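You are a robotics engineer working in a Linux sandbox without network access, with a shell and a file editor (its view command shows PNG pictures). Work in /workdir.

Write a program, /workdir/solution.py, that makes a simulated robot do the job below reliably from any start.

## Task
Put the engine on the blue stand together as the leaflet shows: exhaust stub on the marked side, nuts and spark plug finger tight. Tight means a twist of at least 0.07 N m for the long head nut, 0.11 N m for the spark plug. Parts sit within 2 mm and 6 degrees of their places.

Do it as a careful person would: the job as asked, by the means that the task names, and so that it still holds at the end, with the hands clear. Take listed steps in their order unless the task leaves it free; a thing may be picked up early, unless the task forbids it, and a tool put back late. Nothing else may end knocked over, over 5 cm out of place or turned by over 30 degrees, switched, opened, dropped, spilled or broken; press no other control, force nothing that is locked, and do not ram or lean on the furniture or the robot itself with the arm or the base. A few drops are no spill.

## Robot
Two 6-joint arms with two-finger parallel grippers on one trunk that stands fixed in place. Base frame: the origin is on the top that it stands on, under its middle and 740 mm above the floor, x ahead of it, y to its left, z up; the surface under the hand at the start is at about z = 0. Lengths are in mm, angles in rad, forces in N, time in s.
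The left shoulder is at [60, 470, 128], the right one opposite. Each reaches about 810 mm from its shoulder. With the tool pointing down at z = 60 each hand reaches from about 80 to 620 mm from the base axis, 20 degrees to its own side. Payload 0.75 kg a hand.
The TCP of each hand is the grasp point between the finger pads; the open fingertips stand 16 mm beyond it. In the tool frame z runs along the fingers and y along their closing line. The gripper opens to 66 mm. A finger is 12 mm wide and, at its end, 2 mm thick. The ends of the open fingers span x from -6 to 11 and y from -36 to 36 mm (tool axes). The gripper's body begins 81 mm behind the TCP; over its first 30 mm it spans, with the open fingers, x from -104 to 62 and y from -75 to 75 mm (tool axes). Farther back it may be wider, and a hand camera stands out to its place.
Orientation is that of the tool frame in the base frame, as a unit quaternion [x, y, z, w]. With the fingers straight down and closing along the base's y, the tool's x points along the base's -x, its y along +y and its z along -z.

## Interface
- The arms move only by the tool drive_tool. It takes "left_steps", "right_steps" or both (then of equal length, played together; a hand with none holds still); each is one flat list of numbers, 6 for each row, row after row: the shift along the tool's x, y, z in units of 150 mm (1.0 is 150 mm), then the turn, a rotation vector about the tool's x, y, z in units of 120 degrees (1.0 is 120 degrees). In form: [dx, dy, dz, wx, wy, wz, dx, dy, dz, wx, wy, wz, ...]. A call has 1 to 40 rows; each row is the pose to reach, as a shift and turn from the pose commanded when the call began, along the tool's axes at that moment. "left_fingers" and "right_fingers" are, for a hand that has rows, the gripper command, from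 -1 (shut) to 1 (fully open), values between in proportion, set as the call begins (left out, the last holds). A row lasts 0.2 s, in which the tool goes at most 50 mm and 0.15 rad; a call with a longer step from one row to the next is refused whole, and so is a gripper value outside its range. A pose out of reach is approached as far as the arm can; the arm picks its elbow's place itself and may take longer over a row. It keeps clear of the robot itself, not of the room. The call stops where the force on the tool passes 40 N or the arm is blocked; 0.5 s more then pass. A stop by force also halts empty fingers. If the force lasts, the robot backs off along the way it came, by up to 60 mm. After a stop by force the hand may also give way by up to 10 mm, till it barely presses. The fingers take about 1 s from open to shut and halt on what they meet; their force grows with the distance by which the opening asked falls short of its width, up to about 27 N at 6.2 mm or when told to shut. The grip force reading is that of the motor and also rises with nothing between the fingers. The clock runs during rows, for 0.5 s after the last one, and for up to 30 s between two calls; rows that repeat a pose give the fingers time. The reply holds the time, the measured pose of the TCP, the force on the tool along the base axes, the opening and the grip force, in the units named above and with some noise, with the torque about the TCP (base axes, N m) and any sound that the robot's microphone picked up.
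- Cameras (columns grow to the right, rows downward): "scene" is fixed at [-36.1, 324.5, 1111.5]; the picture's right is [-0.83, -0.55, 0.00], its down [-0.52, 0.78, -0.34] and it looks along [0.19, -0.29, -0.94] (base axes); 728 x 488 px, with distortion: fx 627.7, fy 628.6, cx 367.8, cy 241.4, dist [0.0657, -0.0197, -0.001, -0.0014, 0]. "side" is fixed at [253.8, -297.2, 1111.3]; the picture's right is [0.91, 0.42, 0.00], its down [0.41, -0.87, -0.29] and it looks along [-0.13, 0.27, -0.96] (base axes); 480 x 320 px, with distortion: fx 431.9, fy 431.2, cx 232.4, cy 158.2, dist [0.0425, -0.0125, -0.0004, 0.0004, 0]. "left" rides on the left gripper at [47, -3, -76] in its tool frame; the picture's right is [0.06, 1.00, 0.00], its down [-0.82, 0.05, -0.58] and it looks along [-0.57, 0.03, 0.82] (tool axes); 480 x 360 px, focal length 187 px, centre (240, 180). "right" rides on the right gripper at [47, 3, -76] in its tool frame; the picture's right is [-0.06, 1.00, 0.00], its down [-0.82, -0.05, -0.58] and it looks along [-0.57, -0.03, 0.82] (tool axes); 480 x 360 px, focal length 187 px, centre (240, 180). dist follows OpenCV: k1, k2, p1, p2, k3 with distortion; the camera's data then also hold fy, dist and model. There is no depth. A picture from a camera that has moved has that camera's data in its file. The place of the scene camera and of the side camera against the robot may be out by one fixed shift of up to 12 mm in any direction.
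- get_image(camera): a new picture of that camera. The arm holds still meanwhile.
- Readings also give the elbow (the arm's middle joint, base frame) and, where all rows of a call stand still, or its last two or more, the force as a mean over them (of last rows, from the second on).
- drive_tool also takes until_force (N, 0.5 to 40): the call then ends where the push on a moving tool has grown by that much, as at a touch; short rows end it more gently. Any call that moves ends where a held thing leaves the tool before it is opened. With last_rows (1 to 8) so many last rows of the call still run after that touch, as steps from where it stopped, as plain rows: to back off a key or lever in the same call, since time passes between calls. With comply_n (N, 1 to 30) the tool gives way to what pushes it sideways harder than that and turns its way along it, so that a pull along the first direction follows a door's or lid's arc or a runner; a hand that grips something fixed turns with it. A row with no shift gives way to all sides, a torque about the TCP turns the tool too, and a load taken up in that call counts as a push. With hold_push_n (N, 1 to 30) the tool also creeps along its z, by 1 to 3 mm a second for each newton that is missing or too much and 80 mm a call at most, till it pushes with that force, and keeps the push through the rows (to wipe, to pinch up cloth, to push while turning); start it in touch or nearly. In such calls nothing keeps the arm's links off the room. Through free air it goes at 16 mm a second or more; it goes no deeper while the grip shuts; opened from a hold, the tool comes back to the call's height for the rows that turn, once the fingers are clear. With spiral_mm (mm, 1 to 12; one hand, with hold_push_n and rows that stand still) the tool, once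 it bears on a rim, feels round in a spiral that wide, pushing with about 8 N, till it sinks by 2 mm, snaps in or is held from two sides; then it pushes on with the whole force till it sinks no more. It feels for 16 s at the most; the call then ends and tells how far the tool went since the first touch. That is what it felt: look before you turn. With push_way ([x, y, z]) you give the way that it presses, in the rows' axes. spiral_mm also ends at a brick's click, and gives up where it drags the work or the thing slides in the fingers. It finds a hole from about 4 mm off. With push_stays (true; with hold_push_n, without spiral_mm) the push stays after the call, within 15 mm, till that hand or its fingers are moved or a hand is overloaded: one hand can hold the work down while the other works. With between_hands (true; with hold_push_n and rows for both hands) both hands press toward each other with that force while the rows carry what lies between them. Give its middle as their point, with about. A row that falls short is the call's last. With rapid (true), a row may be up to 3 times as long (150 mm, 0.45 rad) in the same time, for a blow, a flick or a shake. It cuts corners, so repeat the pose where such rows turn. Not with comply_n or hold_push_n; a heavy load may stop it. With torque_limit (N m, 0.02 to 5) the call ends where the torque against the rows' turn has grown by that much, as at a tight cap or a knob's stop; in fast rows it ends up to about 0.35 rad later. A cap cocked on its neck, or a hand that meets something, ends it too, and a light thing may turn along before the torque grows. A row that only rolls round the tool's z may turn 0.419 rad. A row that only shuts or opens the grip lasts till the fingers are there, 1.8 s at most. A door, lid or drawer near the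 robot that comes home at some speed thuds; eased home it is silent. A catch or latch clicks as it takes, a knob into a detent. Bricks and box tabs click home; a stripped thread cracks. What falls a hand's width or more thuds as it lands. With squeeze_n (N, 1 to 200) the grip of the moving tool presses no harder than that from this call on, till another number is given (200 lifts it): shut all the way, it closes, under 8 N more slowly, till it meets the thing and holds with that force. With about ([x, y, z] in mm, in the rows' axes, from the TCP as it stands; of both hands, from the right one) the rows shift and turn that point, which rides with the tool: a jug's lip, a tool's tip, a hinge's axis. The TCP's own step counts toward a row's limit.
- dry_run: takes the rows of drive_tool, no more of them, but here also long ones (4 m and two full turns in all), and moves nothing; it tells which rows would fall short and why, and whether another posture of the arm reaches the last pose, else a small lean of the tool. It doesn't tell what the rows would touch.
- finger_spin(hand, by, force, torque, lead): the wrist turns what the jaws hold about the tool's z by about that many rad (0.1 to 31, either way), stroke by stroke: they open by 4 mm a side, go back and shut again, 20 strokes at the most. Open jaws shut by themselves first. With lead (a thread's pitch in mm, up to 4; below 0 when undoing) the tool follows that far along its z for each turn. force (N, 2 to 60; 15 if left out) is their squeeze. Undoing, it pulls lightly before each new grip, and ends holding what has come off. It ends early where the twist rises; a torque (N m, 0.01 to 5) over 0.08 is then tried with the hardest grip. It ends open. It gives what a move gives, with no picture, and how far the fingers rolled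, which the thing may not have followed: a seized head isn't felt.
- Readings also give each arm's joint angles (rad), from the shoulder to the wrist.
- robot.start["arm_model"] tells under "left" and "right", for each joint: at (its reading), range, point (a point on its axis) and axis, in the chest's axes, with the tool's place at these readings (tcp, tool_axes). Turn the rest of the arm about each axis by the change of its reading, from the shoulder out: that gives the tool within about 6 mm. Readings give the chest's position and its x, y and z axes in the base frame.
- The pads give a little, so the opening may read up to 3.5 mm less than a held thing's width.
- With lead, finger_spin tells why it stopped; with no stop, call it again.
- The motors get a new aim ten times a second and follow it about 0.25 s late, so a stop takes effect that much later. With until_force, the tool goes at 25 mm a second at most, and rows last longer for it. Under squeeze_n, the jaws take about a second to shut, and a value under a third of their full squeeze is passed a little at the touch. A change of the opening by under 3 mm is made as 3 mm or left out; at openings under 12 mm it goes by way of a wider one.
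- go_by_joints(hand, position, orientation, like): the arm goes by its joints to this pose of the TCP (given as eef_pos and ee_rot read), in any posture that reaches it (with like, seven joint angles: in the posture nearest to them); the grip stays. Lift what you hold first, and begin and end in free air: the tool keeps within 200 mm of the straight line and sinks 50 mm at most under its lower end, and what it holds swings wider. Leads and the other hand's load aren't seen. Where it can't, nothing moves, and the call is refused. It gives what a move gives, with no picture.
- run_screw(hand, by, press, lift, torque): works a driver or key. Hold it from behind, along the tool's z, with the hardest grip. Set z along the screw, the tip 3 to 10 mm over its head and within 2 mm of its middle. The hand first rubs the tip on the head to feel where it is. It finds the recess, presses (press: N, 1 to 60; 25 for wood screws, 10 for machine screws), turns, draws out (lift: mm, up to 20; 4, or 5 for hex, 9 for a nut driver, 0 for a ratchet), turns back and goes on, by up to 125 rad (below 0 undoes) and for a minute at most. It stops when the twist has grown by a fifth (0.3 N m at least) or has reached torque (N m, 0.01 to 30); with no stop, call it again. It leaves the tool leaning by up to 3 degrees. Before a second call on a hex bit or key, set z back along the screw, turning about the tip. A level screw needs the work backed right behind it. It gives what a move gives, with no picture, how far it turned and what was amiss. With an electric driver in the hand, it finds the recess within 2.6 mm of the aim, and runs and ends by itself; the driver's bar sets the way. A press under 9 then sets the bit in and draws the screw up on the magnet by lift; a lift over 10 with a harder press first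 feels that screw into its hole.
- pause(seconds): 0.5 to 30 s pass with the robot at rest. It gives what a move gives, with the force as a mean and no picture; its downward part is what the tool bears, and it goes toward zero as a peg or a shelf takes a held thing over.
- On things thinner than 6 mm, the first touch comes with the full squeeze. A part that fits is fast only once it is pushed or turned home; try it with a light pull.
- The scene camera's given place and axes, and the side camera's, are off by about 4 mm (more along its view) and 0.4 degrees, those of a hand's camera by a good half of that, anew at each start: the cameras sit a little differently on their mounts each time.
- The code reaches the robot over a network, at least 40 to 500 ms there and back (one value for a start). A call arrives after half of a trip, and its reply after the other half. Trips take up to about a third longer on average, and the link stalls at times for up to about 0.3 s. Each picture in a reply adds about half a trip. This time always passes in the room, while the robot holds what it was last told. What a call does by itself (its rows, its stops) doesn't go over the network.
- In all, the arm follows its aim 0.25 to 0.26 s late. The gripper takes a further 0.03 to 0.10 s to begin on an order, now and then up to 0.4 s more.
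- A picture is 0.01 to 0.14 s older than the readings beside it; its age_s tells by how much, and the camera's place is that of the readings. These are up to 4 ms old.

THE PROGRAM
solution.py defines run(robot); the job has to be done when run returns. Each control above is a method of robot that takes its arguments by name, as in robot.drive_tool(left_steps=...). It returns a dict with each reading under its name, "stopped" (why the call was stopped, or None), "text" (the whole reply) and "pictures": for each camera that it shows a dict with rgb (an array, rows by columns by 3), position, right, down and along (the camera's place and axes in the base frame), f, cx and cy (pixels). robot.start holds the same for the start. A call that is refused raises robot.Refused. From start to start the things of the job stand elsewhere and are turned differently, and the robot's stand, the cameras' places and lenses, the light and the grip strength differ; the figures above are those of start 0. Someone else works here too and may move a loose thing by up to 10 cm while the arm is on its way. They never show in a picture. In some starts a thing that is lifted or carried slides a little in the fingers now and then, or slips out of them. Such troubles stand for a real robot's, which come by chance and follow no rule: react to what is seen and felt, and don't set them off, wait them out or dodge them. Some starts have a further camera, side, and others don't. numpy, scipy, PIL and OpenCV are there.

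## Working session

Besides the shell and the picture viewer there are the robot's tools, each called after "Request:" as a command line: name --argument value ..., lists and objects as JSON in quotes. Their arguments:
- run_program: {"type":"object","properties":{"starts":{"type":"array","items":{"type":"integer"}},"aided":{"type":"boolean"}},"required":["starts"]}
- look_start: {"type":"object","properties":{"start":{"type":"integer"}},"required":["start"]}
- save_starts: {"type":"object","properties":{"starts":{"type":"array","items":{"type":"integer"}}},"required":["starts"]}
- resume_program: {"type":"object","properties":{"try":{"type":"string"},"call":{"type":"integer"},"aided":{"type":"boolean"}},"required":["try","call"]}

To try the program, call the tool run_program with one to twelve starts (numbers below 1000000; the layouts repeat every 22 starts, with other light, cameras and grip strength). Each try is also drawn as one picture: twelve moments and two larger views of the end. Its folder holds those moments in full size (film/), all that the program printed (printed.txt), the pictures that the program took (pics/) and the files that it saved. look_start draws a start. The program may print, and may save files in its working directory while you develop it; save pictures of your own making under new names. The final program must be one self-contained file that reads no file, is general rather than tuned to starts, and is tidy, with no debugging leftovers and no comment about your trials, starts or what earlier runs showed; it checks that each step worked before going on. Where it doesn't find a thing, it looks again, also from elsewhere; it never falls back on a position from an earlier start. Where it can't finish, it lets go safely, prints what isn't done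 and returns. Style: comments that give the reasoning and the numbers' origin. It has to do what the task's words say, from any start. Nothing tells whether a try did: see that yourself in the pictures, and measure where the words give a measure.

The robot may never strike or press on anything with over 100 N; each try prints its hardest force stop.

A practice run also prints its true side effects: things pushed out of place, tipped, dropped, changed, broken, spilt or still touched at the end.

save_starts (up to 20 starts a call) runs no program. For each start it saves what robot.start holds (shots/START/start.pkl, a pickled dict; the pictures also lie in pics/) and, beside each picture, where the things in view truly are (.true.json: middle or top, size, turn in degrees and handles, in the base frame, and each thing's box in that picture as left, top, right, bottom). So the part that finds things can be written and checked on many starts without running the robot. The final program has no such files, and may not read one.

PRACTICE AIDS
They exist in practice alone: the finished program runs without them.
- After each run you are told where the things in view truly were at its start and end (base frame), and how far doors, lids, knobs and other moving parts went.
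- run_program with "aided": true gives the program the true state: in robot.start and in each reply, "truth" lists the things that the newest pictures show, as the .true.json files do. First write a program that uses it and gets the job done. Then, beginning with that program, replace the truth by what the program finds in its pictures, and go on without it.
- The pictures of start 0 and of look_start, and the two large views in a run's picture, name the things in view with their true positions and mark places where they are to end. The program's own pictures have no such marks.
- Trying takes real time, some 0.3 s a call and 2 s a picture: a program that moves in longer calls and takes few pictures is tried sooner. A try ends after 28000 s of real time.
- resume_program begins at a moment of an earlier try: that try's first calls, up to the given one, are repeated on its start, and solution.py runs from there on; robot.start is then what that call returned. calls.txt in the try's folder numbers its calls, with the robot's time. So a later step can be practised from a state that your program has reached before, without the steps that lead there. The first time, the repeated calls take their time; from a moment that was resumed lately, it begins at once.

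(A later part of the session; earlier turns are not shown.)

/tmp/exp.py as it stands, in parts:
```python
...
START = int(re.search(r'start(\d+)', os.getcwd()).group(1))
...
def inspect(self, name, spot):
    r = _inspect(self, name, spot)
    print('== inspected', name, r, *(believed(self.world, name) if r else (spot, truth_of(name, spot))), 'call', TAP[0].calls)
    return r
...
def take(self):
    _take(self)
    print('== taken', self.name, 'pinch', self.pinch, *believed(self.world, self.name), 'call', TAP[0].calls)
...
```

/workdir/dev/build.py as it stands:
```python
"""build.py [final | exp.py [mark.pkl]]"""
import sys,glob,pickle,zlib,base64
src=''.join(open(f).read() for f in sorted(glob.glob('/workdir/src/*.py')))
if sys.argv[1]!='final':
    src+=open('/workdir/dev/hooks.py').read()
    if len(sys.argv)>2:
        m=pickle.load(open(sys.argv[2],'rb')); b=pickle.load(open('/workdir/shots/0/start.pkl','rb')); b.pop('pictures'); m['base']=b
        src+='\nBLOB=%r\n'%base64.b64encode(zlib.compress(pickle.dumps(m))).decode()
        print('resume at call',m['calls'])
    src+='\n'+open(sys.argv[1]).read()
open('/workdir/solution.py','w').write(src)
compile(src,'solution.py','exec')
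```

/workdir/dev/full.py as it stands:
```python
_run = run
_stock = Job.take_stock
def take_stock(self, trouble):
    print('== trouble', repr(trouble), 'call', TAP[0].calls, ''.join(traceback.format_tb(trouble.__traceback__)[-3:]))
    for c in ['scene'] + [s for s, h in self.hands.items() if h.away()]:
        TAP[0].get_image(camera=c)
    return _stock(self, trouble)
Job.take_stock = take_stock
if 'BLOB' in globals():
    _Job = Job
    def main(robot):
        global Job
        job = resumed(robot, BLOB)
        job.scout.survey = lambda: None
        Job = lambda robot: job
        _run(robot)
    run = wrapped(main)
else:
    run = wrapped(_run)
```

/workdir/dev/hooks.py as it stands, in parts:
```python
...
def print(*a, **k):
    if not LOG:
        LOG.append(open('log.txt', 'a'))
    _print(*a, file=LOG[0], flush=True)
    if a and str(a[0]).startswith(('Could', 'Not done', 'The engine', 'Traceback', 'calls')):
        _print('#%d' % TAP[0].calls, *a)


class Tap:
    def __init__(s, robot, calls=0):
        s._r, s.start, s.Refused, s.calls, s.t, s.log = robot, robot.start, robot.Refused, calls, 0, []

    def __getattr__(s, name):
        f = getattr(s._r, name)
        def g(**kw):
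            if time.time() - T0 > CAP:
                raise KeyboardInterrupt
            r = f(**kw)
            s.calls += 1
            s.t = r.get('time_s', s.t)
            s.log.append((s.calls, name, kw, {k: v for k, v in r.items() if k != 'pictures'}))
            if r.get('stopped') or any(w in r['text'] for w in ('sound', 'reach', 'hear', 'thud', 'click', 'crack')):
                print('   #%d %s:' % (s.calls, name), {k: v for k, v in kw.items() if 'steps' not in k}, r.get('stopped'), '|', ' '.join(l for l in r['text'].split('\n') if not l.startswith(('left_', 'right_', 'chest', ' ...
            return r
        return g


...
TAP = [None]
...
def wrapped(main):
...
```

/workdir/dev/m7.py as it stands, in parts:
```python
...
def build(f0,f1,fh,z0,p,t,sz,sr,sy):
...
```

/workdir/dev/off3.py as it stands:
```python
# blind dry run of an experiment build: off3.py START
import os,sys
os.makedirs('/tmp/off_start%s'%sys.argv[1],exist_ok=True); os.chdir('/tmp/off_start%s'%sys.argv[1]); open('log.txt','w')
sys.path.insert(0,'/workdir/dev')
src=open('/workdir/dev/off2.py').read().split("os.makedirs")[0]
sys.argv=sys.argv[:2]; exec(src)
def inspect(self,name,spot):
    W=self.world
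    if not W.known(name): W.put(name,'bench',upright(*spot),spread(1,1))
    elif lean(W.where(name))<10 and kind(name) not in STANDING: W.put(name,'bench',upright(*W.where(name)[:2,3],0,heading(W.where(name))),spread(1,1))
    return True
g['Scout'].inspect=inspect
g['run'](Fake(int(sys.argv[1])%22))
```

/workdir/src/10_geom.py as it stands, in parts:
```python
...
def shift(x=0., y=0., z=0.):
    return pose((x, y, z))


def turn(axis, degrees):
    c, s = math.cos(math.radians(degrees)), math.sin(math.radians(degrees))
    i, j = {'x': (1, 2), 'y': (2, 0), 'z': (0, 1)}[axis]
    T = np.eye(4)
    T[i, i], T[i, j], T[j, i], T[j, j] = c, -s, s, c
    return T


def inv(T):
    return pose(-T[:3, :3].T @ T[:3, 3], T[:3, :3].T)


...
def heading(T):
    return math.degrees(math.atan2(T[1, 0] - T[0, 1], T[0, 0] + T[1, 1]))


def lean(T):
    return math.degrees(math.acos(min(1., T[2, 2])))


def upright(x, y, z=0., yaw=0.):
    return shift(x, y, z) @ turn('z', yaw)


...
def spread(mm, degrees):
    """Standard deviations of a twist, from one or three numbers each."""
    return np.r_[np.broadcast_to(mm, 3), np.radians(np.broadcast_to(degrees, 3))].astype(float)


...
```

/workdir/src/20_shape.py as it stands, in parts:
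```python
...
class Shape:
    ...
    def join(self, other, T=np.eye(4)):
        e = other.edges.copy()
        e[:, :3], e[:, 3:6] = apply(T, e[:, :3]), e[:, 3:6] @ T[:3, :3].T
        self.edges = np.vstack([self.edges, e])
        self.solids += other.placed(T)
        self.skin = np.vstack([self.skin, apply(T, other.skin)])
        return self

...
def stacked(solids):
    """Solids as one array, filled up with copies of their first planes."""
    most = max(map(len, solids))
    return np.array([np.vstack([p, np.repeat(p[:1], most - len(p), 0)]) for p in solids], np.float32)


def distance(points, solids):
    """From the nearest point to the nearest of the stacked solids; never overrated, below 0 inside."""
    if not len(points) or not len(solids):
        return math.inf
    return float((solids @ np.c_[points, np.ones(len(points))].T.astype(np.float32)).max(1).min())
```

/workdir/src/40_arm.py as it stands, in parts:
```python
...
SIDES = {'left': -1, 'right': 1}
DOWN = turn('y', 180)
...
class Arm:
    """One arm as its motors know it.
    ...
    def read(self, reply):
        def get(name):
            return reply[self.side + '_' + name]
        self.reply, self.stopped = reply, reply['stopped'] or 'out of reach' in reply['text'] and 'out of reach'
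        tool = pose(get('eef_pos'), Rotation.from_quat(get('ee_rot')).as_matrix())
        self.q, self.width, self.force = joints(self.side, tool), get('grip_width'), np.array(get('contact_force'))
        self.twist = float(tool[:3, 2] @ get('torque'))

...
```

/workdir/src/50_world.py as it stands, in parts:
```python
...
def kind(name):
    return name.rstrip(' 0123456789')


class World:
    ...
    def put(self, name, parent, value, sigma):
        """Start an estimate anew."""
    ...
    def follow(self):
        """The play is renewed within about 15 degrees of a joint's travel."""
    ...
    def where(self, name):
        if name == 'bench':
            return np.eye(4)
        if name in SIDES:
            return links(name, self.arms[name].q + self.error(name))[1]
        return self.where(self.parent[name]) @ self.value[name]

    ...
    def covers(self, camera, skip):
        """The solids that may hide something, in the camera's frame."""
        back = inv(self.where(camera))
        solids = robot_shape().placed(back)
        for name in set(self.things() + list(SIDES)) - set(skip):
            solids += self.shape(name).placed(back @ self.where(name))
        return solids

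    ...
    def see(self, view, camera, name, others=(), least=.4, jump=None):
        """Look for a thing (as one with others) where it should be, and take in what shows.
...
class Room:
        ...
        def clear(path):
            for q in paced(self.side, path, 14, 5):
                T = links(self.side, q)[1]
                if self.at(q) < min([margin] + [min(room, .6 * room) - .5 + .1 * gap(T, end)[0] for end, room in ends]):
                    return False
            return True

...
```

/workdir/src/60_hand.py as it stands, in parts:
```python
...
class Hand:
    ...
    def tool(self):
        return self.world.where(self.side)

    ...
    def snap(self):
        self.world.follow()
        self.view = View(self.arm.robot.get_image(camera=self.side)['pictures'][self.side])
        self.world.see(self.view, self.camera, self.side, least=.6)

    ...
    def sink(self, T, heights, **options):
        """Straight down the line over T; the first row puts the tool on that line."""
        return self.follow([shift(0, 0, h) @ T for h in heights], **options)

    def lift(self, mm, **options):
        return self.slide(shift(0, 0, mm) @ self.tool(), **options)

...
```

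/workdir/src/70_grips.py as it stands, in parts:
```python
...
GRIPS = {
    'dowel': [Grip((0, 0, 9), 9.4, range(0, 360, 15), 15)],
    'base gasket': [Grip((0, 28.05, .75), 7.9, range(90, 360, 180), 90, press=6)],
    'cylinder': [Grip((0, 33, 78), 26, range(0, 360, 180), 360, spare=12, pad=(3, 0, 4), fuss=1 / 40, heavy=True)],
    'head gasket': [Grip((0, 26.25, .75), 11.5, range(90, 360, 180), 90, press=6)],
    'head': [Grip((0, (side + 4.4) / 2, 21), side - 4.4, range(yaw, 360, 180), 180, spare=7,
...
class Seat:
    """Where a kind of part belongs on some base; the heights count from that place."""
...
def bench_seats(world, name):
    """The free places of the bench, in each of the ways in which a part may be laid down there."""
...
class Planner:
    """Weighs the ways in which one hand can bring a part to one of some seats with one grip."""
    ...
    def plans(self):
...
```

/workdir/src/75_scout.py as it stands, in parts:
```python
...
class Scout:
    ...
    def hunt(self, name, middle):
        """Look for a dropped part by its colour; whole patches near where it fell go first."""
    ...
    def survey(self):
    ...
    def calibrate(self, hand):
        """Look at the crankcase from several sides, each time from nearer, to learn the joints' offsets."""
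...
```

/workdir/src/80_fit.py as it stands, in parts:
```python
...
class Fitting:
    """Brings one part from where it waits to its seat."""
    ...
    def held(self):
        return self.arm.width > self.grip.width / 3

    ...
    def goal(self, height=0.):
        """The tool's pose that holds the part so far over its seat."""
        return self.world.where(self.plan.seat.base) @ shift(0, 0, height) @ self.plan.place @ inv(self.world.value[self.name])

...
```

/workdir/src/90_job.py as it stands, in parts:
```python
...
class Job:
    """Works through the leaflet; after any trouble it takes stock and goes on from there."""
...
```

```bash
cd /workdir; cat dev/g1.py; for s in 200 201 202 204 205 206; do echo "== $s"; grep -E "^==|^try|^pinch|RESULT" runs/034_start$s/log.txt | grep -v mark | cut -c1-200 | head -14; done
```

```text
import re, random
START = int(re.search(r'start(\d+)', os.getcwd()).group(1))
CAP = 1300
VAR = {}
_f2 = Arm.fingers
def fingers(self, width, *a, **kw):
    if width == 0 and VAR:
        if VAR['press']:
            h = VAR['hand']; h.follow([shift(0, 0, -d) @ h.tool() for d in (VAR['press'] / 2, VAR['press'])], free=False)
        kw['squeeze'] = VAR['squeeze']
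    return _f2(self, width, *a, **kw)
Arm.fingers = fingers

def main(robot):
    job = Job(robot); job.scout.survey(); W = job.world
    name = ['base gasket', 'head gasket', 'washer 3'][START % 3]
    hand = job.hands['right' if 'washer' in name else 'left']
    job.calibrate(hand)
    goal = np.array([300, -150 if 'washer' in name else 130])
    seats = sorted(bench_seats(W, name), key=lambda s: math.dist(s.place[:2, 3], goal))[:36]
    grip = GRIPS[kind(name)][0]
    seats = [dataclasses.replace(s, place=shift(0, 0, 8) @ s.place) for s in seats]
    plan = max(Planner(hand, name, seats, grip).plans(), key=lambda p: p.merit)
    Fitting(plan).run()
    spot = plan.place[:3, 3] * (1, 1, 0)
    assert job.scout.inspect(name, spot)
    rng = random.Random(START)
    combos = [(s, p, t) for s in (12, 7, 4, 2.5) for p in (0, 5) for t in (0, 20)]
    rng.shuffle(combos)
    for s, p, t in combos:
        here = W.where(name)
        seat = Seat(kind(name), 'bench', upright(*here[:2, 3], 0, heading(here)), 40, 7, 0)
        g = dataclasses.replace(grip, tilts=[t, -t])
        plan = max(Planner(hand, name, [seat], g).plans(), key=lambda p: p.merit, default=None)
        if plan is None:
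            continue
        F = Fitting(plan); stage = 'take'
        try:
            VAR.update(squeeze=s, press=p, hand=hand)
            F.take(); VAR.clear(); stage = 'lift'
            hand.lift(15, free=False)
            if F.held():
                stage = 'swing'; T = hand.tool()
                hand.lift(15, free=False)
                hand.follow([shift(0, 20 * k, 15) @ T @ turn('z', 5 * k) for k in (1, 2, 1, 0, -1, -2, -1, 0)], free=False)
                if F.held():
                    hand.snap(); sh = hand.see(name)
                    stage = 'OK %.2f z %.1f lean %.1f' % (sh, W.where(name)[2, 3], lean(W.where(name)))
        except Trouble as e:
            stage += ' ' + str(e)
        VAR.clear()
        print('== result', kind(name), 'squeeze', s, 'press', p, 'tilt', t, 'pinch', F.pinch, hand.arm.width, stage)
        if F.held() and W.parent[name] == hand.side:
            hand.sink(F.goal(), [12, 6, 3, 1], free=False)
        hand.arm.fingers(grip.width + grip.spare, relax=True)
        W.put(name, 'bench', upright(*W.where(name)[:2, 3], 0, heading(W.where(name))), spread((4, 4, .3), (.3, .3, 5)))
        hand.lift(40, free=False); hand.snap()
        if hand.see(name) < .5 and not job.scout.inspect(name, W.where(name)[:3, 3] * (1, 1, 0)) and not job.scout.hunt(name, spot[:2]):
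            return
run = wrapped(main)
== 200
== result washer squeeze 7 press 5 tilt 0 pinch 22.9 22.9 take the fingers shut to 22.9 mm, which is not the washer
== result washer squeeze 4 press 0 tilt 20 pinch 12.9 12.9 OK 0.63 z 28.6 lean 1.3
== result washer squeeze 4 press 0 tilt 0 pinch 13.7 12.9 OK 0.26 z 26.1 lean 1.3
== result washer squeeze 7 press 5 tilt 20 pinch 23.3 23.3 take the fingers shut to 23.3 mm, which is not the washer
== result washer squeeze 2.5 press 5 tilt 20 pinch 22.9 22.9 take the fingers shut to 22.9 mm, which is not the washer
== result washer squeeze 2.5 press 0 tilt 20 pinch 12.9 12.9 OK 0.95 z 30.0 lean 0.4
== result washer squeeze 7 press 0 tilt 20 pinch 12.9 12.9 OK 0.95 z 28.7 lean 0.4
== result washer squeeze 4 press 5 tilt 0 pinch 23.7 23.7 take the fingers shut to 23.7 mm, which is not the washer
== result washer squeeze 7 press 0 tilt 0 pinch 13.7 12.9 OK 0.23 z 25.0 lean 1.4
== result washer squeeze 12 press 5 tilt 0 pinch 12.9 12.9 OK 0.88 z 27.1 lean 1.3
== result washer squeeze 12 press 0 tilt 0 pinch 13.7 13.7 OK 0.77 z 26.8 lean 0.7
== result washer squeeze 2.5 press 0 tilt 0 pinch 14.1 14.1 OK 0.68 z 24.5 lean 0.6
== result washer squeeze 4 press 5 tilt 20 pinch 21.8 21.8 take the fingers shut to 21.8 mm, which is not the washer
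== result washer squeeze 12 press 5 tilt 20 pinch 12.9 12.6 OK 0.87 z 29.2 lean 0.8
== 201
== result base gasket squeeze 2.5 press 5 tilt 20 pinch 7.9 16.4 take the fingers did not get round the base gasket
== result base gasket squeeze 12 press 0 tilt 20 pinch 7.9 16.4 take no free way for the left arm
== result base gasket squeeze 2.5 press 5 tilt 0 pinch 7.9 16.4 take no free way for the left arm
== result base gasket squeeze 4 press 0 tilt 20 pinch 7.9 16.4 take no free way for the left arm
== result base gasket squeeze 4 press 0 tilt 0 pinch 7.9 16.4 take no free way for the left arm
== result base gasket squeeze 2.5 press 0 tilt 0 pinch 7.9 16.4 take no free way for the left arm
== result base gasket squeeze 12 press 5 tilt 20 pinch 0.0 0.0 take the base gasket is not where it was
== result base gasket squeeze 4 press 5 tilt 0 pinch 7.9 17.9 take no free way for the left arm
== result base gasket squeeze 7 press 5 tilt 20 pinch 0.0 0.0 take the base gasket is not where it was
== result base gasket squeeze 2.5 press 0 tilt 20 pinch 7.9 17.9 take no free way for the left arm
== result base gasket squeeze 7 press 0 tilt 0 pinch 7.9 17.9 take no free way for the left arm
== result base gasket squeeze 12 press 0 tilt 0 pinch 7.9 17.9 take no free way for the left arm
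== result base gasket squeeze 7 press 5 tilt 0 pinch 7.9 17.9 take no free way for the left arm
== result base gasket squeeze 7 press 0 tilt 20 pinch 7.9 17.9 take no free way for the left arm
== 202
== result head gasket squeeze 7 press 0 tilt 0 pinch 0.0 0.0 take the head gasket is not where it was
== result head gasket squeeze 12 press 5 tilt 0 pinch 11.5 22.1 take no free way for the left arm
== result head gasket squeeze 4 press 0 tilt 0 pinch 11.5 22.1 take no free way for the left arm
== result head gasket squeeze 2.5 press 0 tilt 20 pinch 0.0 0.0 take the head gasket is not where it was
== result head gasket squeeze 2.5 press 5 tilt 0 pinch 18.4 18.4 take the fingers shut to 18.4 mm, which is not the head gasket
== result head gasket squeeze 4 press 0 tilt 20 pinch 0.0 0.0 take the head gasket is not where it was
== result head gasket squeeze 12 press 0 tilt 0 pinch 11.5 22.1 take no free way for the left arm
== result head gasket squeeze 7 press 5 tilt 0 pinch 11.5 22.1 take no free way for the left arm
== result head gasket squeeze 4 press 5 tilt 0 pinch 11.5 22.1 take no free way for the left arm
== result head gasket squeeze 2.5 press 0 tilt 0 pinch 11.5 22.1 take no free way for the left arm
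== 204
== result base gasket squeeze 2.5 press 5 tilt 20 pinch 16.8 16.8 take the fingers shut to 16.8 mm, which is not the base gasket
== result base gasket squeeze 4 press 5 tilt 0 pinch 14.5 14.5 take the fingers shut to 14.5 mm, which is not the base gasket
== result base gasket squeeze 4 press 5 tilt 20 pinch 17.8 17.8 take the fingers shut to 17.8 mm, which is not the base gasket
== result base gasket squeeze 2.5 press 5 tilt 0 pinch 19.1 19.1 take the fingers shut to 19.1 mm, which is not the base gasket
== result base gasket squeeze 7 press 0 tilt 0 pinch 6.9 0.0 lift
== result base gasket squeeze 4 press 0 tilt 0 pinch 6.6 0.0 lift
== result base gasket squeeze 12 press 0 tilt 0 pinch 6.6 0.0 lift
== result base gasket squeeze 7 press 0 tilt 20 pinch 6.6 0.0 lift
== result base gasket squeeze 7 press 5 tilt 20 pinch 17.5 17.5 take the fingers shut to 17.5 mm, which is not the base gasket
== result base gasket squeeze 7 press 5 tilt 0 pinch 18.2 18.2 take the fingers shut to 18.2 mm, which is not the base gasket
== result base gasket squeeze 12 press 5 tilt 0 pinch 6.6 0.0 lift
== result base gasket squeeze 12 press 5 tilt 20 pinch 18.2 18.2 take the fingers shut to 18.2 mm, which is not the base gasket
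== result base gasket squeeze 4 press 0 tilt 20 pinch 6.6 0.0 lift
== result base gasket squeeze 12 press 0 tilt 20 pinch 0.0 0.0 take the base gasket is not where it was
== 205
== result head gasket squeeze 2.5 press 5 tilt 20 pinch 11.5 20.0 take the fingers did not get round the head gasket
== 206
== result washer squeeze 4 press 0 tilt 0 pinch 13.2 13.2 OK 0.94 z 25.0 lean 0.6
== result washer squeeze 2.5 press 5 tilt 20 pinch 21.0 21.0 take the fingers shut to 21.0 mm, which is not the washer
== result washer squeeze 7 press 0 tilt 20 pinch 13.2 13.2 OK 0.62 z 26.3 lean 0.6
== result washer squeeze 2.5 press 5 tilt 0 pinch 16.8 0.0 lift
== result washer squeeze 2.5 press 0 tilt 20 pinch 13.2 13.2 OK 0.62 z 24.3 lean 0.8
== result washer squeeze 7 press 5 tilt 0 pinch 17.9 17.9 take the fingers shut to 17.9 mm, which is not the washer
== result washer squeeze 7 press 5 tilt 20 pinch 21.8 21.8 take the fingers shut to 21.8 mm, which is not the washer
== result washer squeeze 4 press 5 tilt 0 pinch 22.4 22.4 take the fingers shut to 22.4 mm, which is not the washer
== result washer squeeze 4 press 0 tilt 20 pinch 12.9 12.9 OK 0.60 z 27.1 lean 0.6
== result washer squeeze 2.5 press 0 tilt 0 pinch 13.2 13.2 OK 0.81 z 25.5 lean 1.2
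== result washer squeeze 12 press 5 tilt 0 pinch 12.6 12.9 OK 0.88 z 24.2 lean 1.4
== result washer squeeze 12 press 5 tilt 20 pinch 8.7 8.7 take the fingers shut to 8.7 mm, which is not the washer
== result washer squeeze 4 press 5 tilt 20 pinch 21.6 21.6 take the fingers shut to 21.6 mm, which is not the washer
== result washer squeeze 7 press 0 tilt 0 pinch 12.9 12.9 OK 0.89 z 27.6 lean 1.0
```

```bash
cd /workdir; grep -n -E "Could|left the tool|plan |inspect|confirm|fingers 0.0|take miss" runs/036_start314/log.txt | sed 's/  */ /g' | cut -c1-170 | sed -n 1,70p
```

```text
47:plan dowel 1 right crankcase [-24. 24. -6.5] lean 0 drop 63.3 merit 1.90 slant 20 20 (0, 0, 9)
58:take miss [-0.42 -1.36 -0.53]
59: #27 t98 r fingers 0.0 -> 8.0 force 33.0 moved [-0.3 -0.2 -0.5]
97:plan dowel 0 right crankcase [ 24. -24. -6.5] lean 0 drop 11.3 merit 3.45 slant 15 15 (0, 0, 9)
108:take miss [-0.64 0.81 -0.85]
109: #57 t147 r fingers 0.0 -> 8.0 force 33.0 moved [-0.4 -0.1 -1. ]
156:plan base gasket left crankcase [0. 0. 0.] lean 0 drop 84.8 merit 1.82 slant 25 25 (0, 28.05, 0.75)
181:take miss [-0.63 1.2 0.08]
182: #96 t212 l fingers 0.0 -> 6.5 force 33.2 moved [-0.2 0.4 -0.2]
188: #100 drive_tool: {} stopped in row 16 (left hand): the held thing left the tool; the commanded pose is now the measured one | heard: thud
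190:Could not put on a base gasket: the base gasket is not where it was.
209: inspect base gasket [121.73 269.51 0. ] 3 True (array([126.05, 268.64, 2.14]), 3.237651527274662)
212:plan base gasket left crankcase [0. 0. 0.] lean 0 drop 58.8 merit 2.29 slant 4 5 (0, 28.05, 0.75)
221:take miss [ 0.21 0.19 -2.15]
222: #122 t261 l fingers 0.0 -> 0.0 force 26.0 moved [ 0.3 -0.1 1.1]
223:Could not put on a base gasket: the base gasket is not where it was.
244: inspect base gasket [122.59 269.96 0. ] 3 True (array([125.71, 269.51, 1.72]), 2.524760004730945)
247:plan base gasket left crankcase [0. 0. 0.] lean 0 drop 60.8 merit 2.33 slant 1 0 (0, 28.05, 0.75)
256:take miss [-0.44 -1.51 -2.44]
257: #146 t312 l fingers 0.0 -> 6.5 force 32.7 moved [ 0. -0.1 0.1]
262: #150 drive_tool: {} stopped in row 14 (left hand): the held thing left the tool; the commanded pose is now the measured one | 
264:Could not put on a base gasket: the base gasket is not where it was.
278: confirm base gasket crankcase [np.float64(0.6831065273305232)] [196.13 19.01 127.28]
282: confirm base gasket crankcase [np.float64(0.6831065273305232), np.float64(0.5639425536317498)] [195.96 18.92 127.61]
288:plan cylinder left crankcase [ 0. 0. -9.75] lean 0 drop 0.0 merit 3.44 slant 20 20 (0, 33, 78)
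296:take miss [ 0.24 -1.17 -1.03]
297: #168 t348 l fingers 0.0 -> 25.5 force 33.0 moved [-0.2 0.2 -0.3]
361:Could not put on a cylinder: the cylinder is not where it was.
375: confirm cylinder crankcase [np.float64(0.6705446210095304)] [196.12 18.81 116.89]
379: confirm cylinder crankcase [np.float64(0.6705446210095304), np.float64(0.606409813488411)] [196.25 18.85 117.52]
381:plan cylinder left crankcase [ 0. 0. -9.75] lean 0 drop 0.0 merit 3.43 slant 21 20 (0, 33, 78)
390:take miss [ 1.32 -0.95 1.4 ]
391: #216 t438 l fingers 0.0 -> 26.2 force 33.4 moved [ 0.7 -0.7 -1.7]
454:Could not put on a cylinder: the cylinder is not where it was.
468: confirm cylinder crankcase [np.float64(0.707731225390591)] [196. 18.76 116.69]
472: confirm cylinder crankcase [np.float64(0.707731225390591), np.float64(0.6105565192449212)] [196.2 18.82 117.45]
474:plan cylinder left crankcase [ 0. 0. -9.75] lean 0 drop 0.0 merit 3.43 slant 21 20 (0, 33, 78)
482:take miss [-1.47 0.66 0.22]
483: #264 t530 l fingers 0.0 -> 26.8 force 33.1 moved [-1.5 0.1 -1.2]
521:plan head gasket left crankcase [ 0. 0. 68.25] lean 0 drop 10.5 merit 3.26 slant 30 30 (0, 26.25, 0.75)
532:take miss [ 0.85 0.35 -1.91]
540:take miss [ 1. 0.27 -0.01]
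541: #298 t591 l fingers 0.0 -> 10.0 force 33.3 moved [-0.5 0.2 -0.4]
580:plan head left crankcase [ 0. 0. 69.5] lean 0 drop 0.0 merit 3.88 slant 0 0 (0, 19.7, 21)
588:take miss [ 0.3 -1.87 -1.29]
589: #324 t637 l fingers 0.0 -> 30.0 force 32.9 moved [ 0.1 0.2 -0.5]
591: #326 drive_tool: {} stopped in row 6 (left hand): the held thing left the tool; the commanded pose is now the measured one | 
593:Could not put on a head: the head is not where it was.
615: inspect head [249.7 379.17 0. ] 3 True (array([251.57, 374.06, 12.76]), 0.9719628509122653)
618:plan head left crankcase [ 0. 0. 69.5] lean 0 drop 0.0 merit 3.88 slant 0 0 (0, 19.7, 21)
627:take miss [-1.78 0.25 -6.24]
633:take miss [ 0.22 -0.59 -1.5 ]
634: #351 t709 l fingers 0.0 -> 30.0 force 33.4 moved [-0.2 -0.2 -0.8]
676:plan washer 5 right crankcase [24. 24. 91.5] lean 0 drop 7.3 merit 2.99 slant 20 20 (0, 0, 1)
696:take miss [ 1.76 -1.82 -0.68]
697: #383 t776 r fingers 0.0 -> 13.2 force 33.3 moved [-0.1 0.4 -0.3]
748:plan washer 2 right crankcase [-24. -24. 91.5] lean 0 drop 7.3 merit 3.61 slant 10 10 (0, 0, 1)
759:take miss [0.29 0.34 0.38]
760: #413 t836 r fingers 0.0 -> 13.2 force 33.1 moved [-0.6 0.4 -0.6]
798:plan washer 3 right crankcase [-24. 24. 91.5] lean 0 drop 7.3 merit 3.07 slant 20 20 (0, 0, 1)
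809:take miss [-0.17 0.84 0.23]
810: #436 t872 r fingers 0.0 -> 12.5 force 32.9 moved [-0.9 0.2 -0.7]
882:plan washer 4 right crankcase [ 24. -24. 91.5] lean 0 drop 7.3 merit 3.67 slant 10 10 (0, 0, 1)
893:take miss [-0.55 -0.77 0.85]
894: #473 t940 r fingers 0.0 -> 12.5 force 32.7 moved [-0.3 -0.4 -0.8]
932:plan nut 6 right crankcase [24. 24. 93.5] lean 0 drop 5.3 merit 3.35 slant 20 20 (0, 0, 12)
943:take miss [ 0.22 -0.39 1.11]
944: #497 t981 r fingers 0.0 -> 10.0 force 32.4 moved [-1.6 -1.1 -1.4]
982:plan nut 7 right crankcase [-24. -24. 93.5] lean 0 drop 5.3 merit 3.64 slant 10 10 (0, 0, 12)
993:take miss [ 0.12 -1.01 0.43]
```

```bash
cd /workdir; python3 - <<'EOF'
import re
s=open('dev/build.py').read()
s=s.replace("if sys.argv[1]!='final':","if sys.argv[1]=='final':\n    src=''.join(l for l in src.splitlines(True) if not l.lstrip().startswith('trace('))\nelse:")
open('dev/build.py','w').write(s)
s=open('dev/hooks.py').read()
s=s.replace("\n\nclass Tap:","\ntrace = print\n\n\nclass Tap:",1)
open('dev/hooks.py','w').write(s)
EOF
cat dev/dbg.py | head -30; python3 - <<'EOF'
import cv2,numpy as np
ims=[cv2.imread(f'/workdir/shots/{i}/pics/000_scene.png') for i in (3,14,16,19)]
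cv2.imwrite('/workdir/v/a.png',np.vstack([np.hstack(ims[:2]),np.hstack(ims[2:])]))
EOF
```

```text
import pickle,glob,os,sys
def load(*names):
    g={}
    for f in sorted(glob.glob('/workdir/src/*.py')):
        if not names or any(os.path.basename(f).startswith(n) for n in names): exec(compile(open(f).read(),f,'exec'),g)
    return g
import numpy as np,cv2
def overlay(view,items,sc=4,box=None,pad=12,size=None,label=''):
    pts=[view.sight(s,T,c)[1] for s,T,c in items]
    al=np.vstack(pts) if len(pts) and sum(map(len,pts)) else np.array([[150,0],[330,200]])
    if box is None:
        lo,hi=al.min(0)-pad,al.max(0)+pad; c=(lo+hi)/2; h=(hi-lo).max()/2
        box=(c[0]-h,c[1]-h,c[0]+h,c[1]+h)
    if size: sc=size/(box[2]-box[0])
    M=np.array([[sc,0,-box[0]*sc],[0,sc,-box[1]*sc]],float)
    im=cv2.warpAffine(np.ascontiguousarray(view.rgb[:,:,::-1]),M,(int(round((box[2]-box[0])*sc)),int(round((box[3]-box[1])*sc))),flags=cv2.INTER_CUBIC)
    for k,p in enumerate(pts):
        for u in p@M[:,:2].T+M[:,2]: cv2.circle(im,(int(u[0]*16),int(u[1]*16)),14,[(0,0,255),(0,255,0),(255,255,0),(255,0,255)][k%4],-1,cv2.LINE_AA,4)
    cv2.putText(im,str(label),(4,16),0,.5,(0,255,255),1,cv2.LINE_AA)
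    return im
def montage(ims,cols,out='/workdir/v/a.png'):
    ims=list(ims)
    while len(ims)%cols: ims.append(np.zeros_like(ims[0]))
    cv2.imwrite(out,np.vstack([np.hstack(ims[i:i+cols]) for i in range(0,len(ims),cols)]))
```

View /workdir/v/a.png

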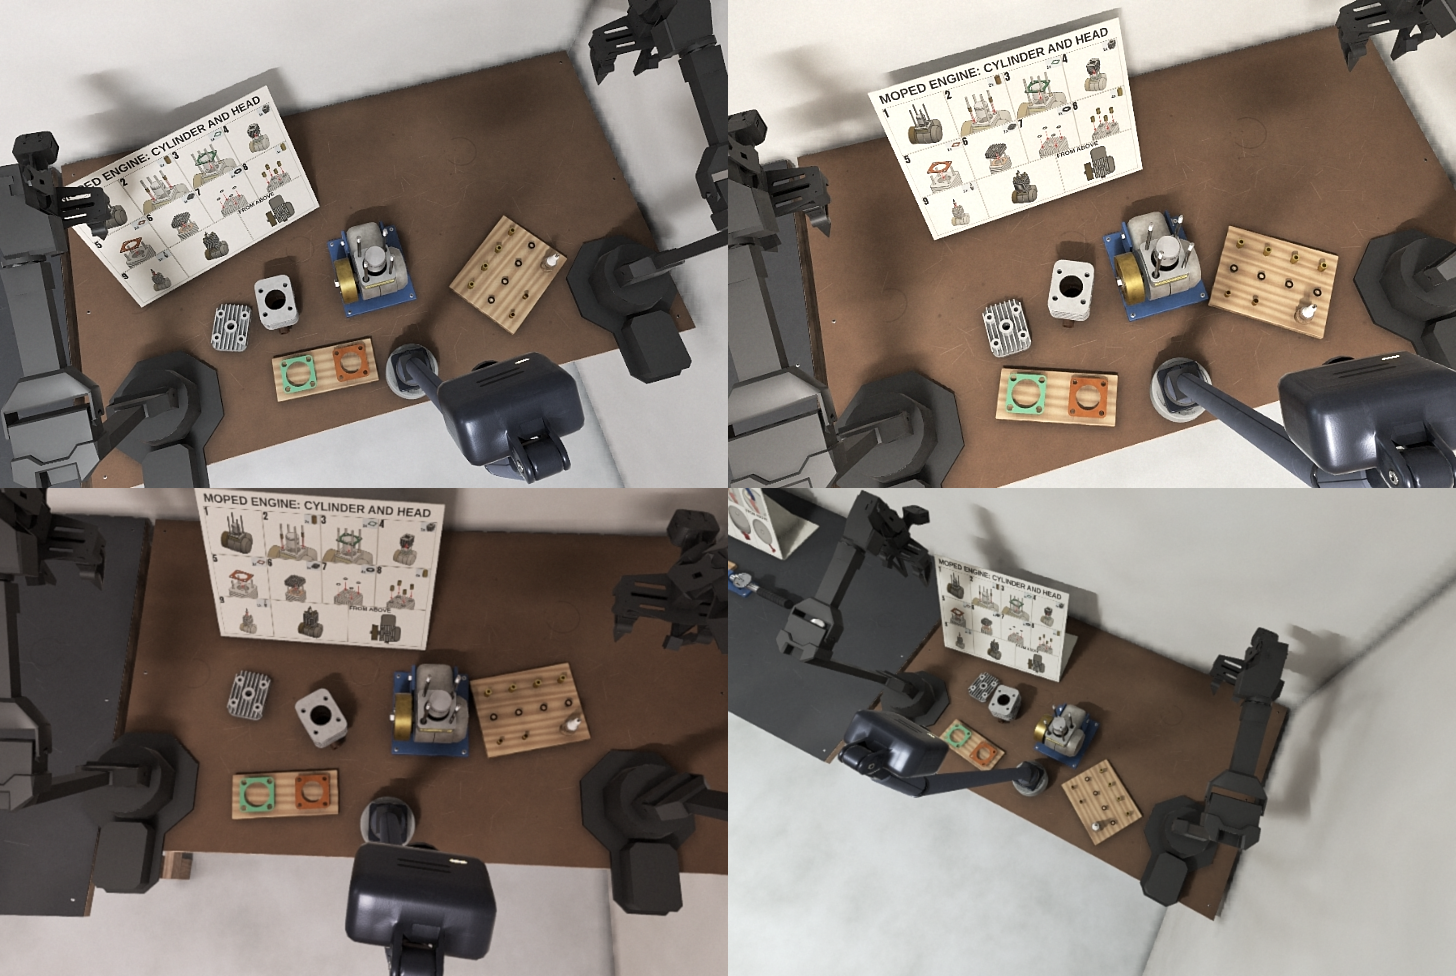

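```bash
cd /workdir; cat > dev/chaos1.py <<'EOF'
PLAN = {
 202: [('cylinder', .6)],
 203: [('cylinder', .7)],
 205: [('cylinder', .8)],
 207: [('cylinder', .4)],
 209: [('cylinder', .55)],
 212: [('cylinder', .65)],
 220: [('washer', .1), ('nut', .5), ('plug', .3)],
 221: [('washer', .4), ('nut', .15), ('plug', .7)],
 222: [('washer', .7), ('nut', .8), ('plug', .1)],
 236: [('washer', .25), ('nut', .65), ('plug', .9)],
}
EOF
cat > dev/g2.py <<'EOF'
import random
CAP = 2300
VAR = {}
_f2 = Arm.fingers
def fingers(self, width, *a, **kw):
    if width == 0 and VAR and VAR['press']:
        h = VAR['hand']; h.follow([shift(0, 0, -d) @ h.tool() for d in (VAR['press'] / 2, VAR['press'])], free=False)
    return _f2(self, width, *a, **kw)
Arm.fingers = fingers

def gmain(robot):
    job = Job(robot); job.scout.survey(); W = job.world
    name = ['base gasket', 'head gasket'][START % 2]
    hand = job.hands['left']
    job.calibrate(hand)
    solids = stacked(W.covers('bench', [name, *SIDES]))
    grip = GRIPS[kind(name)][0]
    seats = [s for s in bench_seats(W, name) if 200 < s.place[0, 3] < 400 and s.place[1, 3] > 0]
    seats = sorted(seats, key=lambda s: -distance([s.place[:3, 3] + (0, 0, 6)], solids))[:24]
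    seats = [dataclasses.replace(s, place=shift(0, 0, 8) @ s.place) for s in seats]
    plan = max(Planner(hand, name, seats, grip).plans(), key=lambda p: p.merit)
    Fitting(plan).run()
    spot = plan.place[:3, 3] * (1, 1, 0)
    assert job.scout.inspect(name, spot)
    rng = random.Random(START)
    combos = [(0, 0, 'plain'), (3, 0, 'plain'), (8, 0, 'plain'), (3, 0, 'slow'), (3, 0, 'y+'), (3, 0, 'x+'), (3, 0, 'x-'), (3, 10, 'plain'), (3, 25, 'plain'), (3, 25, 'level'), (3, 0, 'z')]
    for rnd in range(4):
      rng.shuffle(combos)
      for p, t, how in combos:
        here = W.where(name)
        seat = Seat(kind(name), 'bench', upright(*here[:2, 3], 0, heading(here)), 40, 7, 0)
        g = dataclasses.replace(grip, tilts=[t, -t])
        plan = max(Planner(hand, name, [seat], g).plans(), key=lambda p: p.merit, default=None)
        if plan is None:
            print('== result no plan', t); continue
        F = Fitting(plan); stage = 'take'; ws = []
        try:
            VAR.update(press=p, hand=hand)
            F.take(); VAR.clear(); stage = 'move'
            T = hand.tool(); tip = shift(4, 0, 16)
            def about(axis, deg, up=0.):
                hand.follow([shift(0, 0, up * k / 4) @ T @ tip @ turn(axis, deg * k / 4) @ inv(tip) for k in (1, 2, 3, 4)], free=False)
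            if how == 'slow':
                hand.follow([shift(0, 0, h) @ T for h in np.arange(.5, 7, .5)], free=False)
            elif how == 'y+':
                about('y', 12, 1)
            elif how in ('x+', 'x-'):
                about('x', 14 if how == 'x+' else -14, 1)
            elif how == 'level':
                about('y', -math.copysign(20, (T @ DOWN)[2, 0]) * -1)
            elif how == 'z':
                about('z', 12)
            ws.append(hand.arm.width)
            if F.held():
                stage = 'lift'
                hand.lift(15, free=False)
            if F.held():
                stage = 'swing'; T = hand.tool()
                hand.lift(15, free=False)
                hand.follow([shift(0, 20 * k, 15) @ T @ turn('z', 5 * k) for k in (1, 2, 1, 0, -1, -2, -1, 0)], free=False)
                if F.held():
                    hand.snap(); sh = hand.see(name)
                    stage = 'OK %.2f z %.1f lean %.1f' % (sh, W.where(name)[2, 3], lean(W.where(name)))
        except Trouble as e:
            stage += ' ' + str(e)
        VAR.clear()
        print('== result', kind(name), 'press', p, 'tilt', t, how, 'pinch', F.pinch, ws, hand.arm.width, stage, 'call', TAP[0].calls)
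        if F.held() and W.parent[name] == hand.side:
            hand.sink(F.goal(), [12, 6, 3, 1], free=False)
        hand.arm.fingers(grip.width + grip.spare, relax=True)
        W.put(name, 'bench', upright(*W.where(name)[:2, 3], 0, heading(W.where(name))), spread((4, 4, .3), (.3, .3, 5)))
        hand.lift(max(5, 60 - hand.tool()[2, 3]), free=False); hand.snap()
        if hand.see(name) < .5 and not job.scout.inspect(name, W.where(name)[:3, 3] * (1, 1, 0)) and not job.scout.hunt(name, spot[:2]):
            return
if START not in PLAN:
    run = wrapped(gmain)
EOF
cat dev/full.py dev/chaos1.py dev/chaos.py dev/g2.py > /tmp/exp.py; python3 dev/build.py /tmp/exp.py; cat dev/off.py | head -40; (timeout 300 python3 dev/off3.py 220 > /tmp/o1.txt 2>&1 & timeout 300 python3 dev/off3.py 226 > /tmp/o2.txt 2>&1; wait); tail -n 5 /tmp/o1.txt /tmp/o2.txt; grep "^==" /tmp/off_start226/log.txt | head -14;  grep "^==" /tmp/off_start220/log.txt | head -30
```

```text
# a perfect arm without pictures, to shake out slips in the code
from dbg import *
import time
g={}; exec(open('/workdir/solution.py').read(),g); globals().update({k:v for k,v in g.items() if not k.startswith('__')})
class Fake:
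    class Refused(Exception): pass
    def __init__(s,i):
        s.start=pickle.load(open(f'/workdir/shots/{i}/start.pkl','rb')); s.r={k:v for k,v in s.start.items() if k!='pictures'}
        s.cmd={h:links(h,joints(h,pose(s.r[h+'_eef_pos'],Rotation.from_quat(s.r[h+'_ee_rot']).as_matrix()))-np.array([0,.7,.5,0,0,0]))[1] for h in SIDES}
    def get_image(s,camera):
        p=dict(s.start['pictures'][camera]); p['rgb']=p['rgb']*0+100
        return dict(pictures={camera:p},text='',stopped=None)
    def drive_tool(s,**kw):
        for h in SIDES:
            if h+'_steps' in kw:
                rows=np.reshape(kw[h+'_steps'],(-1,6))*spread(150,120); last=np.eye(4)
                for r in rows:
                    d,a=gap(last,twist(r)); assert d<50 and a<8.5,(d,a); last=twist(r)
                s.cmd[h]=s.cmd[h]@last; T=links(h,joints(h,s.cmd[h])+np.array([0,.7,.5,0,0,0]))[1]
                s.r[h+'_eef_pos']=T[:3,3]; s.r[h+'_ee_rot']=Rotation.from_matrix(T[:3,:3]).as_quat()
            if h+'_fingers' in kw: s.r[h+'_grip_width']=33*(kw[h+'_fingers']+1)
        return dict(s.r,text='')
if __name__=='__main__':
    os.makedirs('/tmp/off',exist_ok=True); os.chdir('/tmp/off'); run(Fake(int(sys.argv[1])))
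==> /tmp/o1.txt <==
#44 Could not put on a washer: chaos.
#99 Could not put on a nut: chaos.
#155 Could not put on a plug: chaos.
#185 The engine is together.
#185 calls 185 robot s 0.0 real s 80 cpu 80 rss 223

==> /tmp/o2.txt <==
#859 calls 859 robot s 0.0 real s 72 cpu 72 rss 223
== mark calibrate left call 0 t 0 real 58 cpu 58 01:02:35
== taken base gasket pinch 6.9 [ 37.23 297.41  21.47] lean 0 truth None call 18
== risen base gasket 6.9 [ 38.09 295.18  63.97] lean 1 truth None call 20
== hovering base gasket 6.9 [349.75 120.4   48.73] lean 0 truth None call 23
== taken base gasket pinch 6.9 [351.77 121.04  -0.  ] lean 0 truth None call 39
== result base gasket press 3 tilt 0 z pinch 6.9 [6.9] 6.9 OK 0.80 z 46.0 lean 2.0 call 44
== taken base gasket pinch 6.9 [352.27 120.39   0.  ] lean 0 truth None call 58
== result base gasket press 3 tilt 0 x- pinch 6.9 [6.9] 6.9 OK 0.80 z 50.5 lean 14.9 call 63
== taken base gasket pinch 6.9 [353.75 120.7   -0.  ] lean 0 truth None call 77
== result base gasket press 3 tilt 0 y+ pinch 6.9 [6.9] 6.9 OK 0.80 z 36.4 lean 11.4 call 82
== taken base gasket pinch 6.9 [354.68 121.87   0.  ] lean 0 truth None call 97
== result base gasket press 3 tilt 0 slow pinch 6.9 [6.9] 6.9 OK 0.80 z 40.0 lean 0.4 call 102
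== taken base gasket pinch 6.9 [354.71 122.51   0.  ] lean 0 truth None call 116
== result base gasket press 3 tilt 0 x+ pinch 6.9 [6.9] 6.9 OK 0.80 z 37.9 lean 14.0 call 121
== mark calibrate left call 0 t 0 real 51 cpu 51 01:02:28
== mark calibrate right call 7 t 0.0 real 51 cpu 51 01:02:28
== mark fit washer 6 call 17 t 0.0 real 52 cpu 51 01:02:29
== taken washer 4 pinch 13.1 [ 118.74 -251.71   22.13] lean 0 truth None call 28
== chaos drop washer 4 ('washer', 0.1) [ 154.76 -229.78   90.47]
== trouble Trouble('chaos') call 44   File "<string>", line 2528, in fit
== mark fit washer 6 call 48 t 0.0 real 59 cpu 58 01:02:36
== taken washer 3 pinch 13.1 [ 101.83 -204.66   22.15] lean 0 truth None call 57
== mark fit nut 10 call 74 t 0.0 real 65 cpu 64 01:02:42
== taken nut 8 pinch 9.999999999999998 [ 165.79 -234.81   21.49] lean 0 truth None call 83
== chaos drop nut 8 ('nut', 0.5) [ 296.51 -224.36  159.24]
== trouble Trouble('chaos') call 99   File "<string>", line 2528, in fit
== mark fit nut 10 call 103 t 0.0 real 70 cpu 70 01:02:47
== taken nut 9 pinch 9.999999999999998 [ 182.7  -281.87   21.47] lean 0 truth None call 112
== mark fit plug 14 call 127 t 0.0 real 75 cpu 74 01:02:52
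== taken plug 10 pinch 19.8 [  83.54 -301.56   53.31] lean 0 truth None call 139
== chaos drop plug 10 ('plug', 0.3) [ 135.04 -190.08   99.  ]
== trouble Trouble('chaos') call 155   File "<string>", line 2528, in fit
== mark fit plug 14 call 159 t 0.0 real 78 cpu 77 01:02:55
== taken plug 10 pinch 19.8 [  83.54 -301.56   53.31] lean 0 truth None call 169
```

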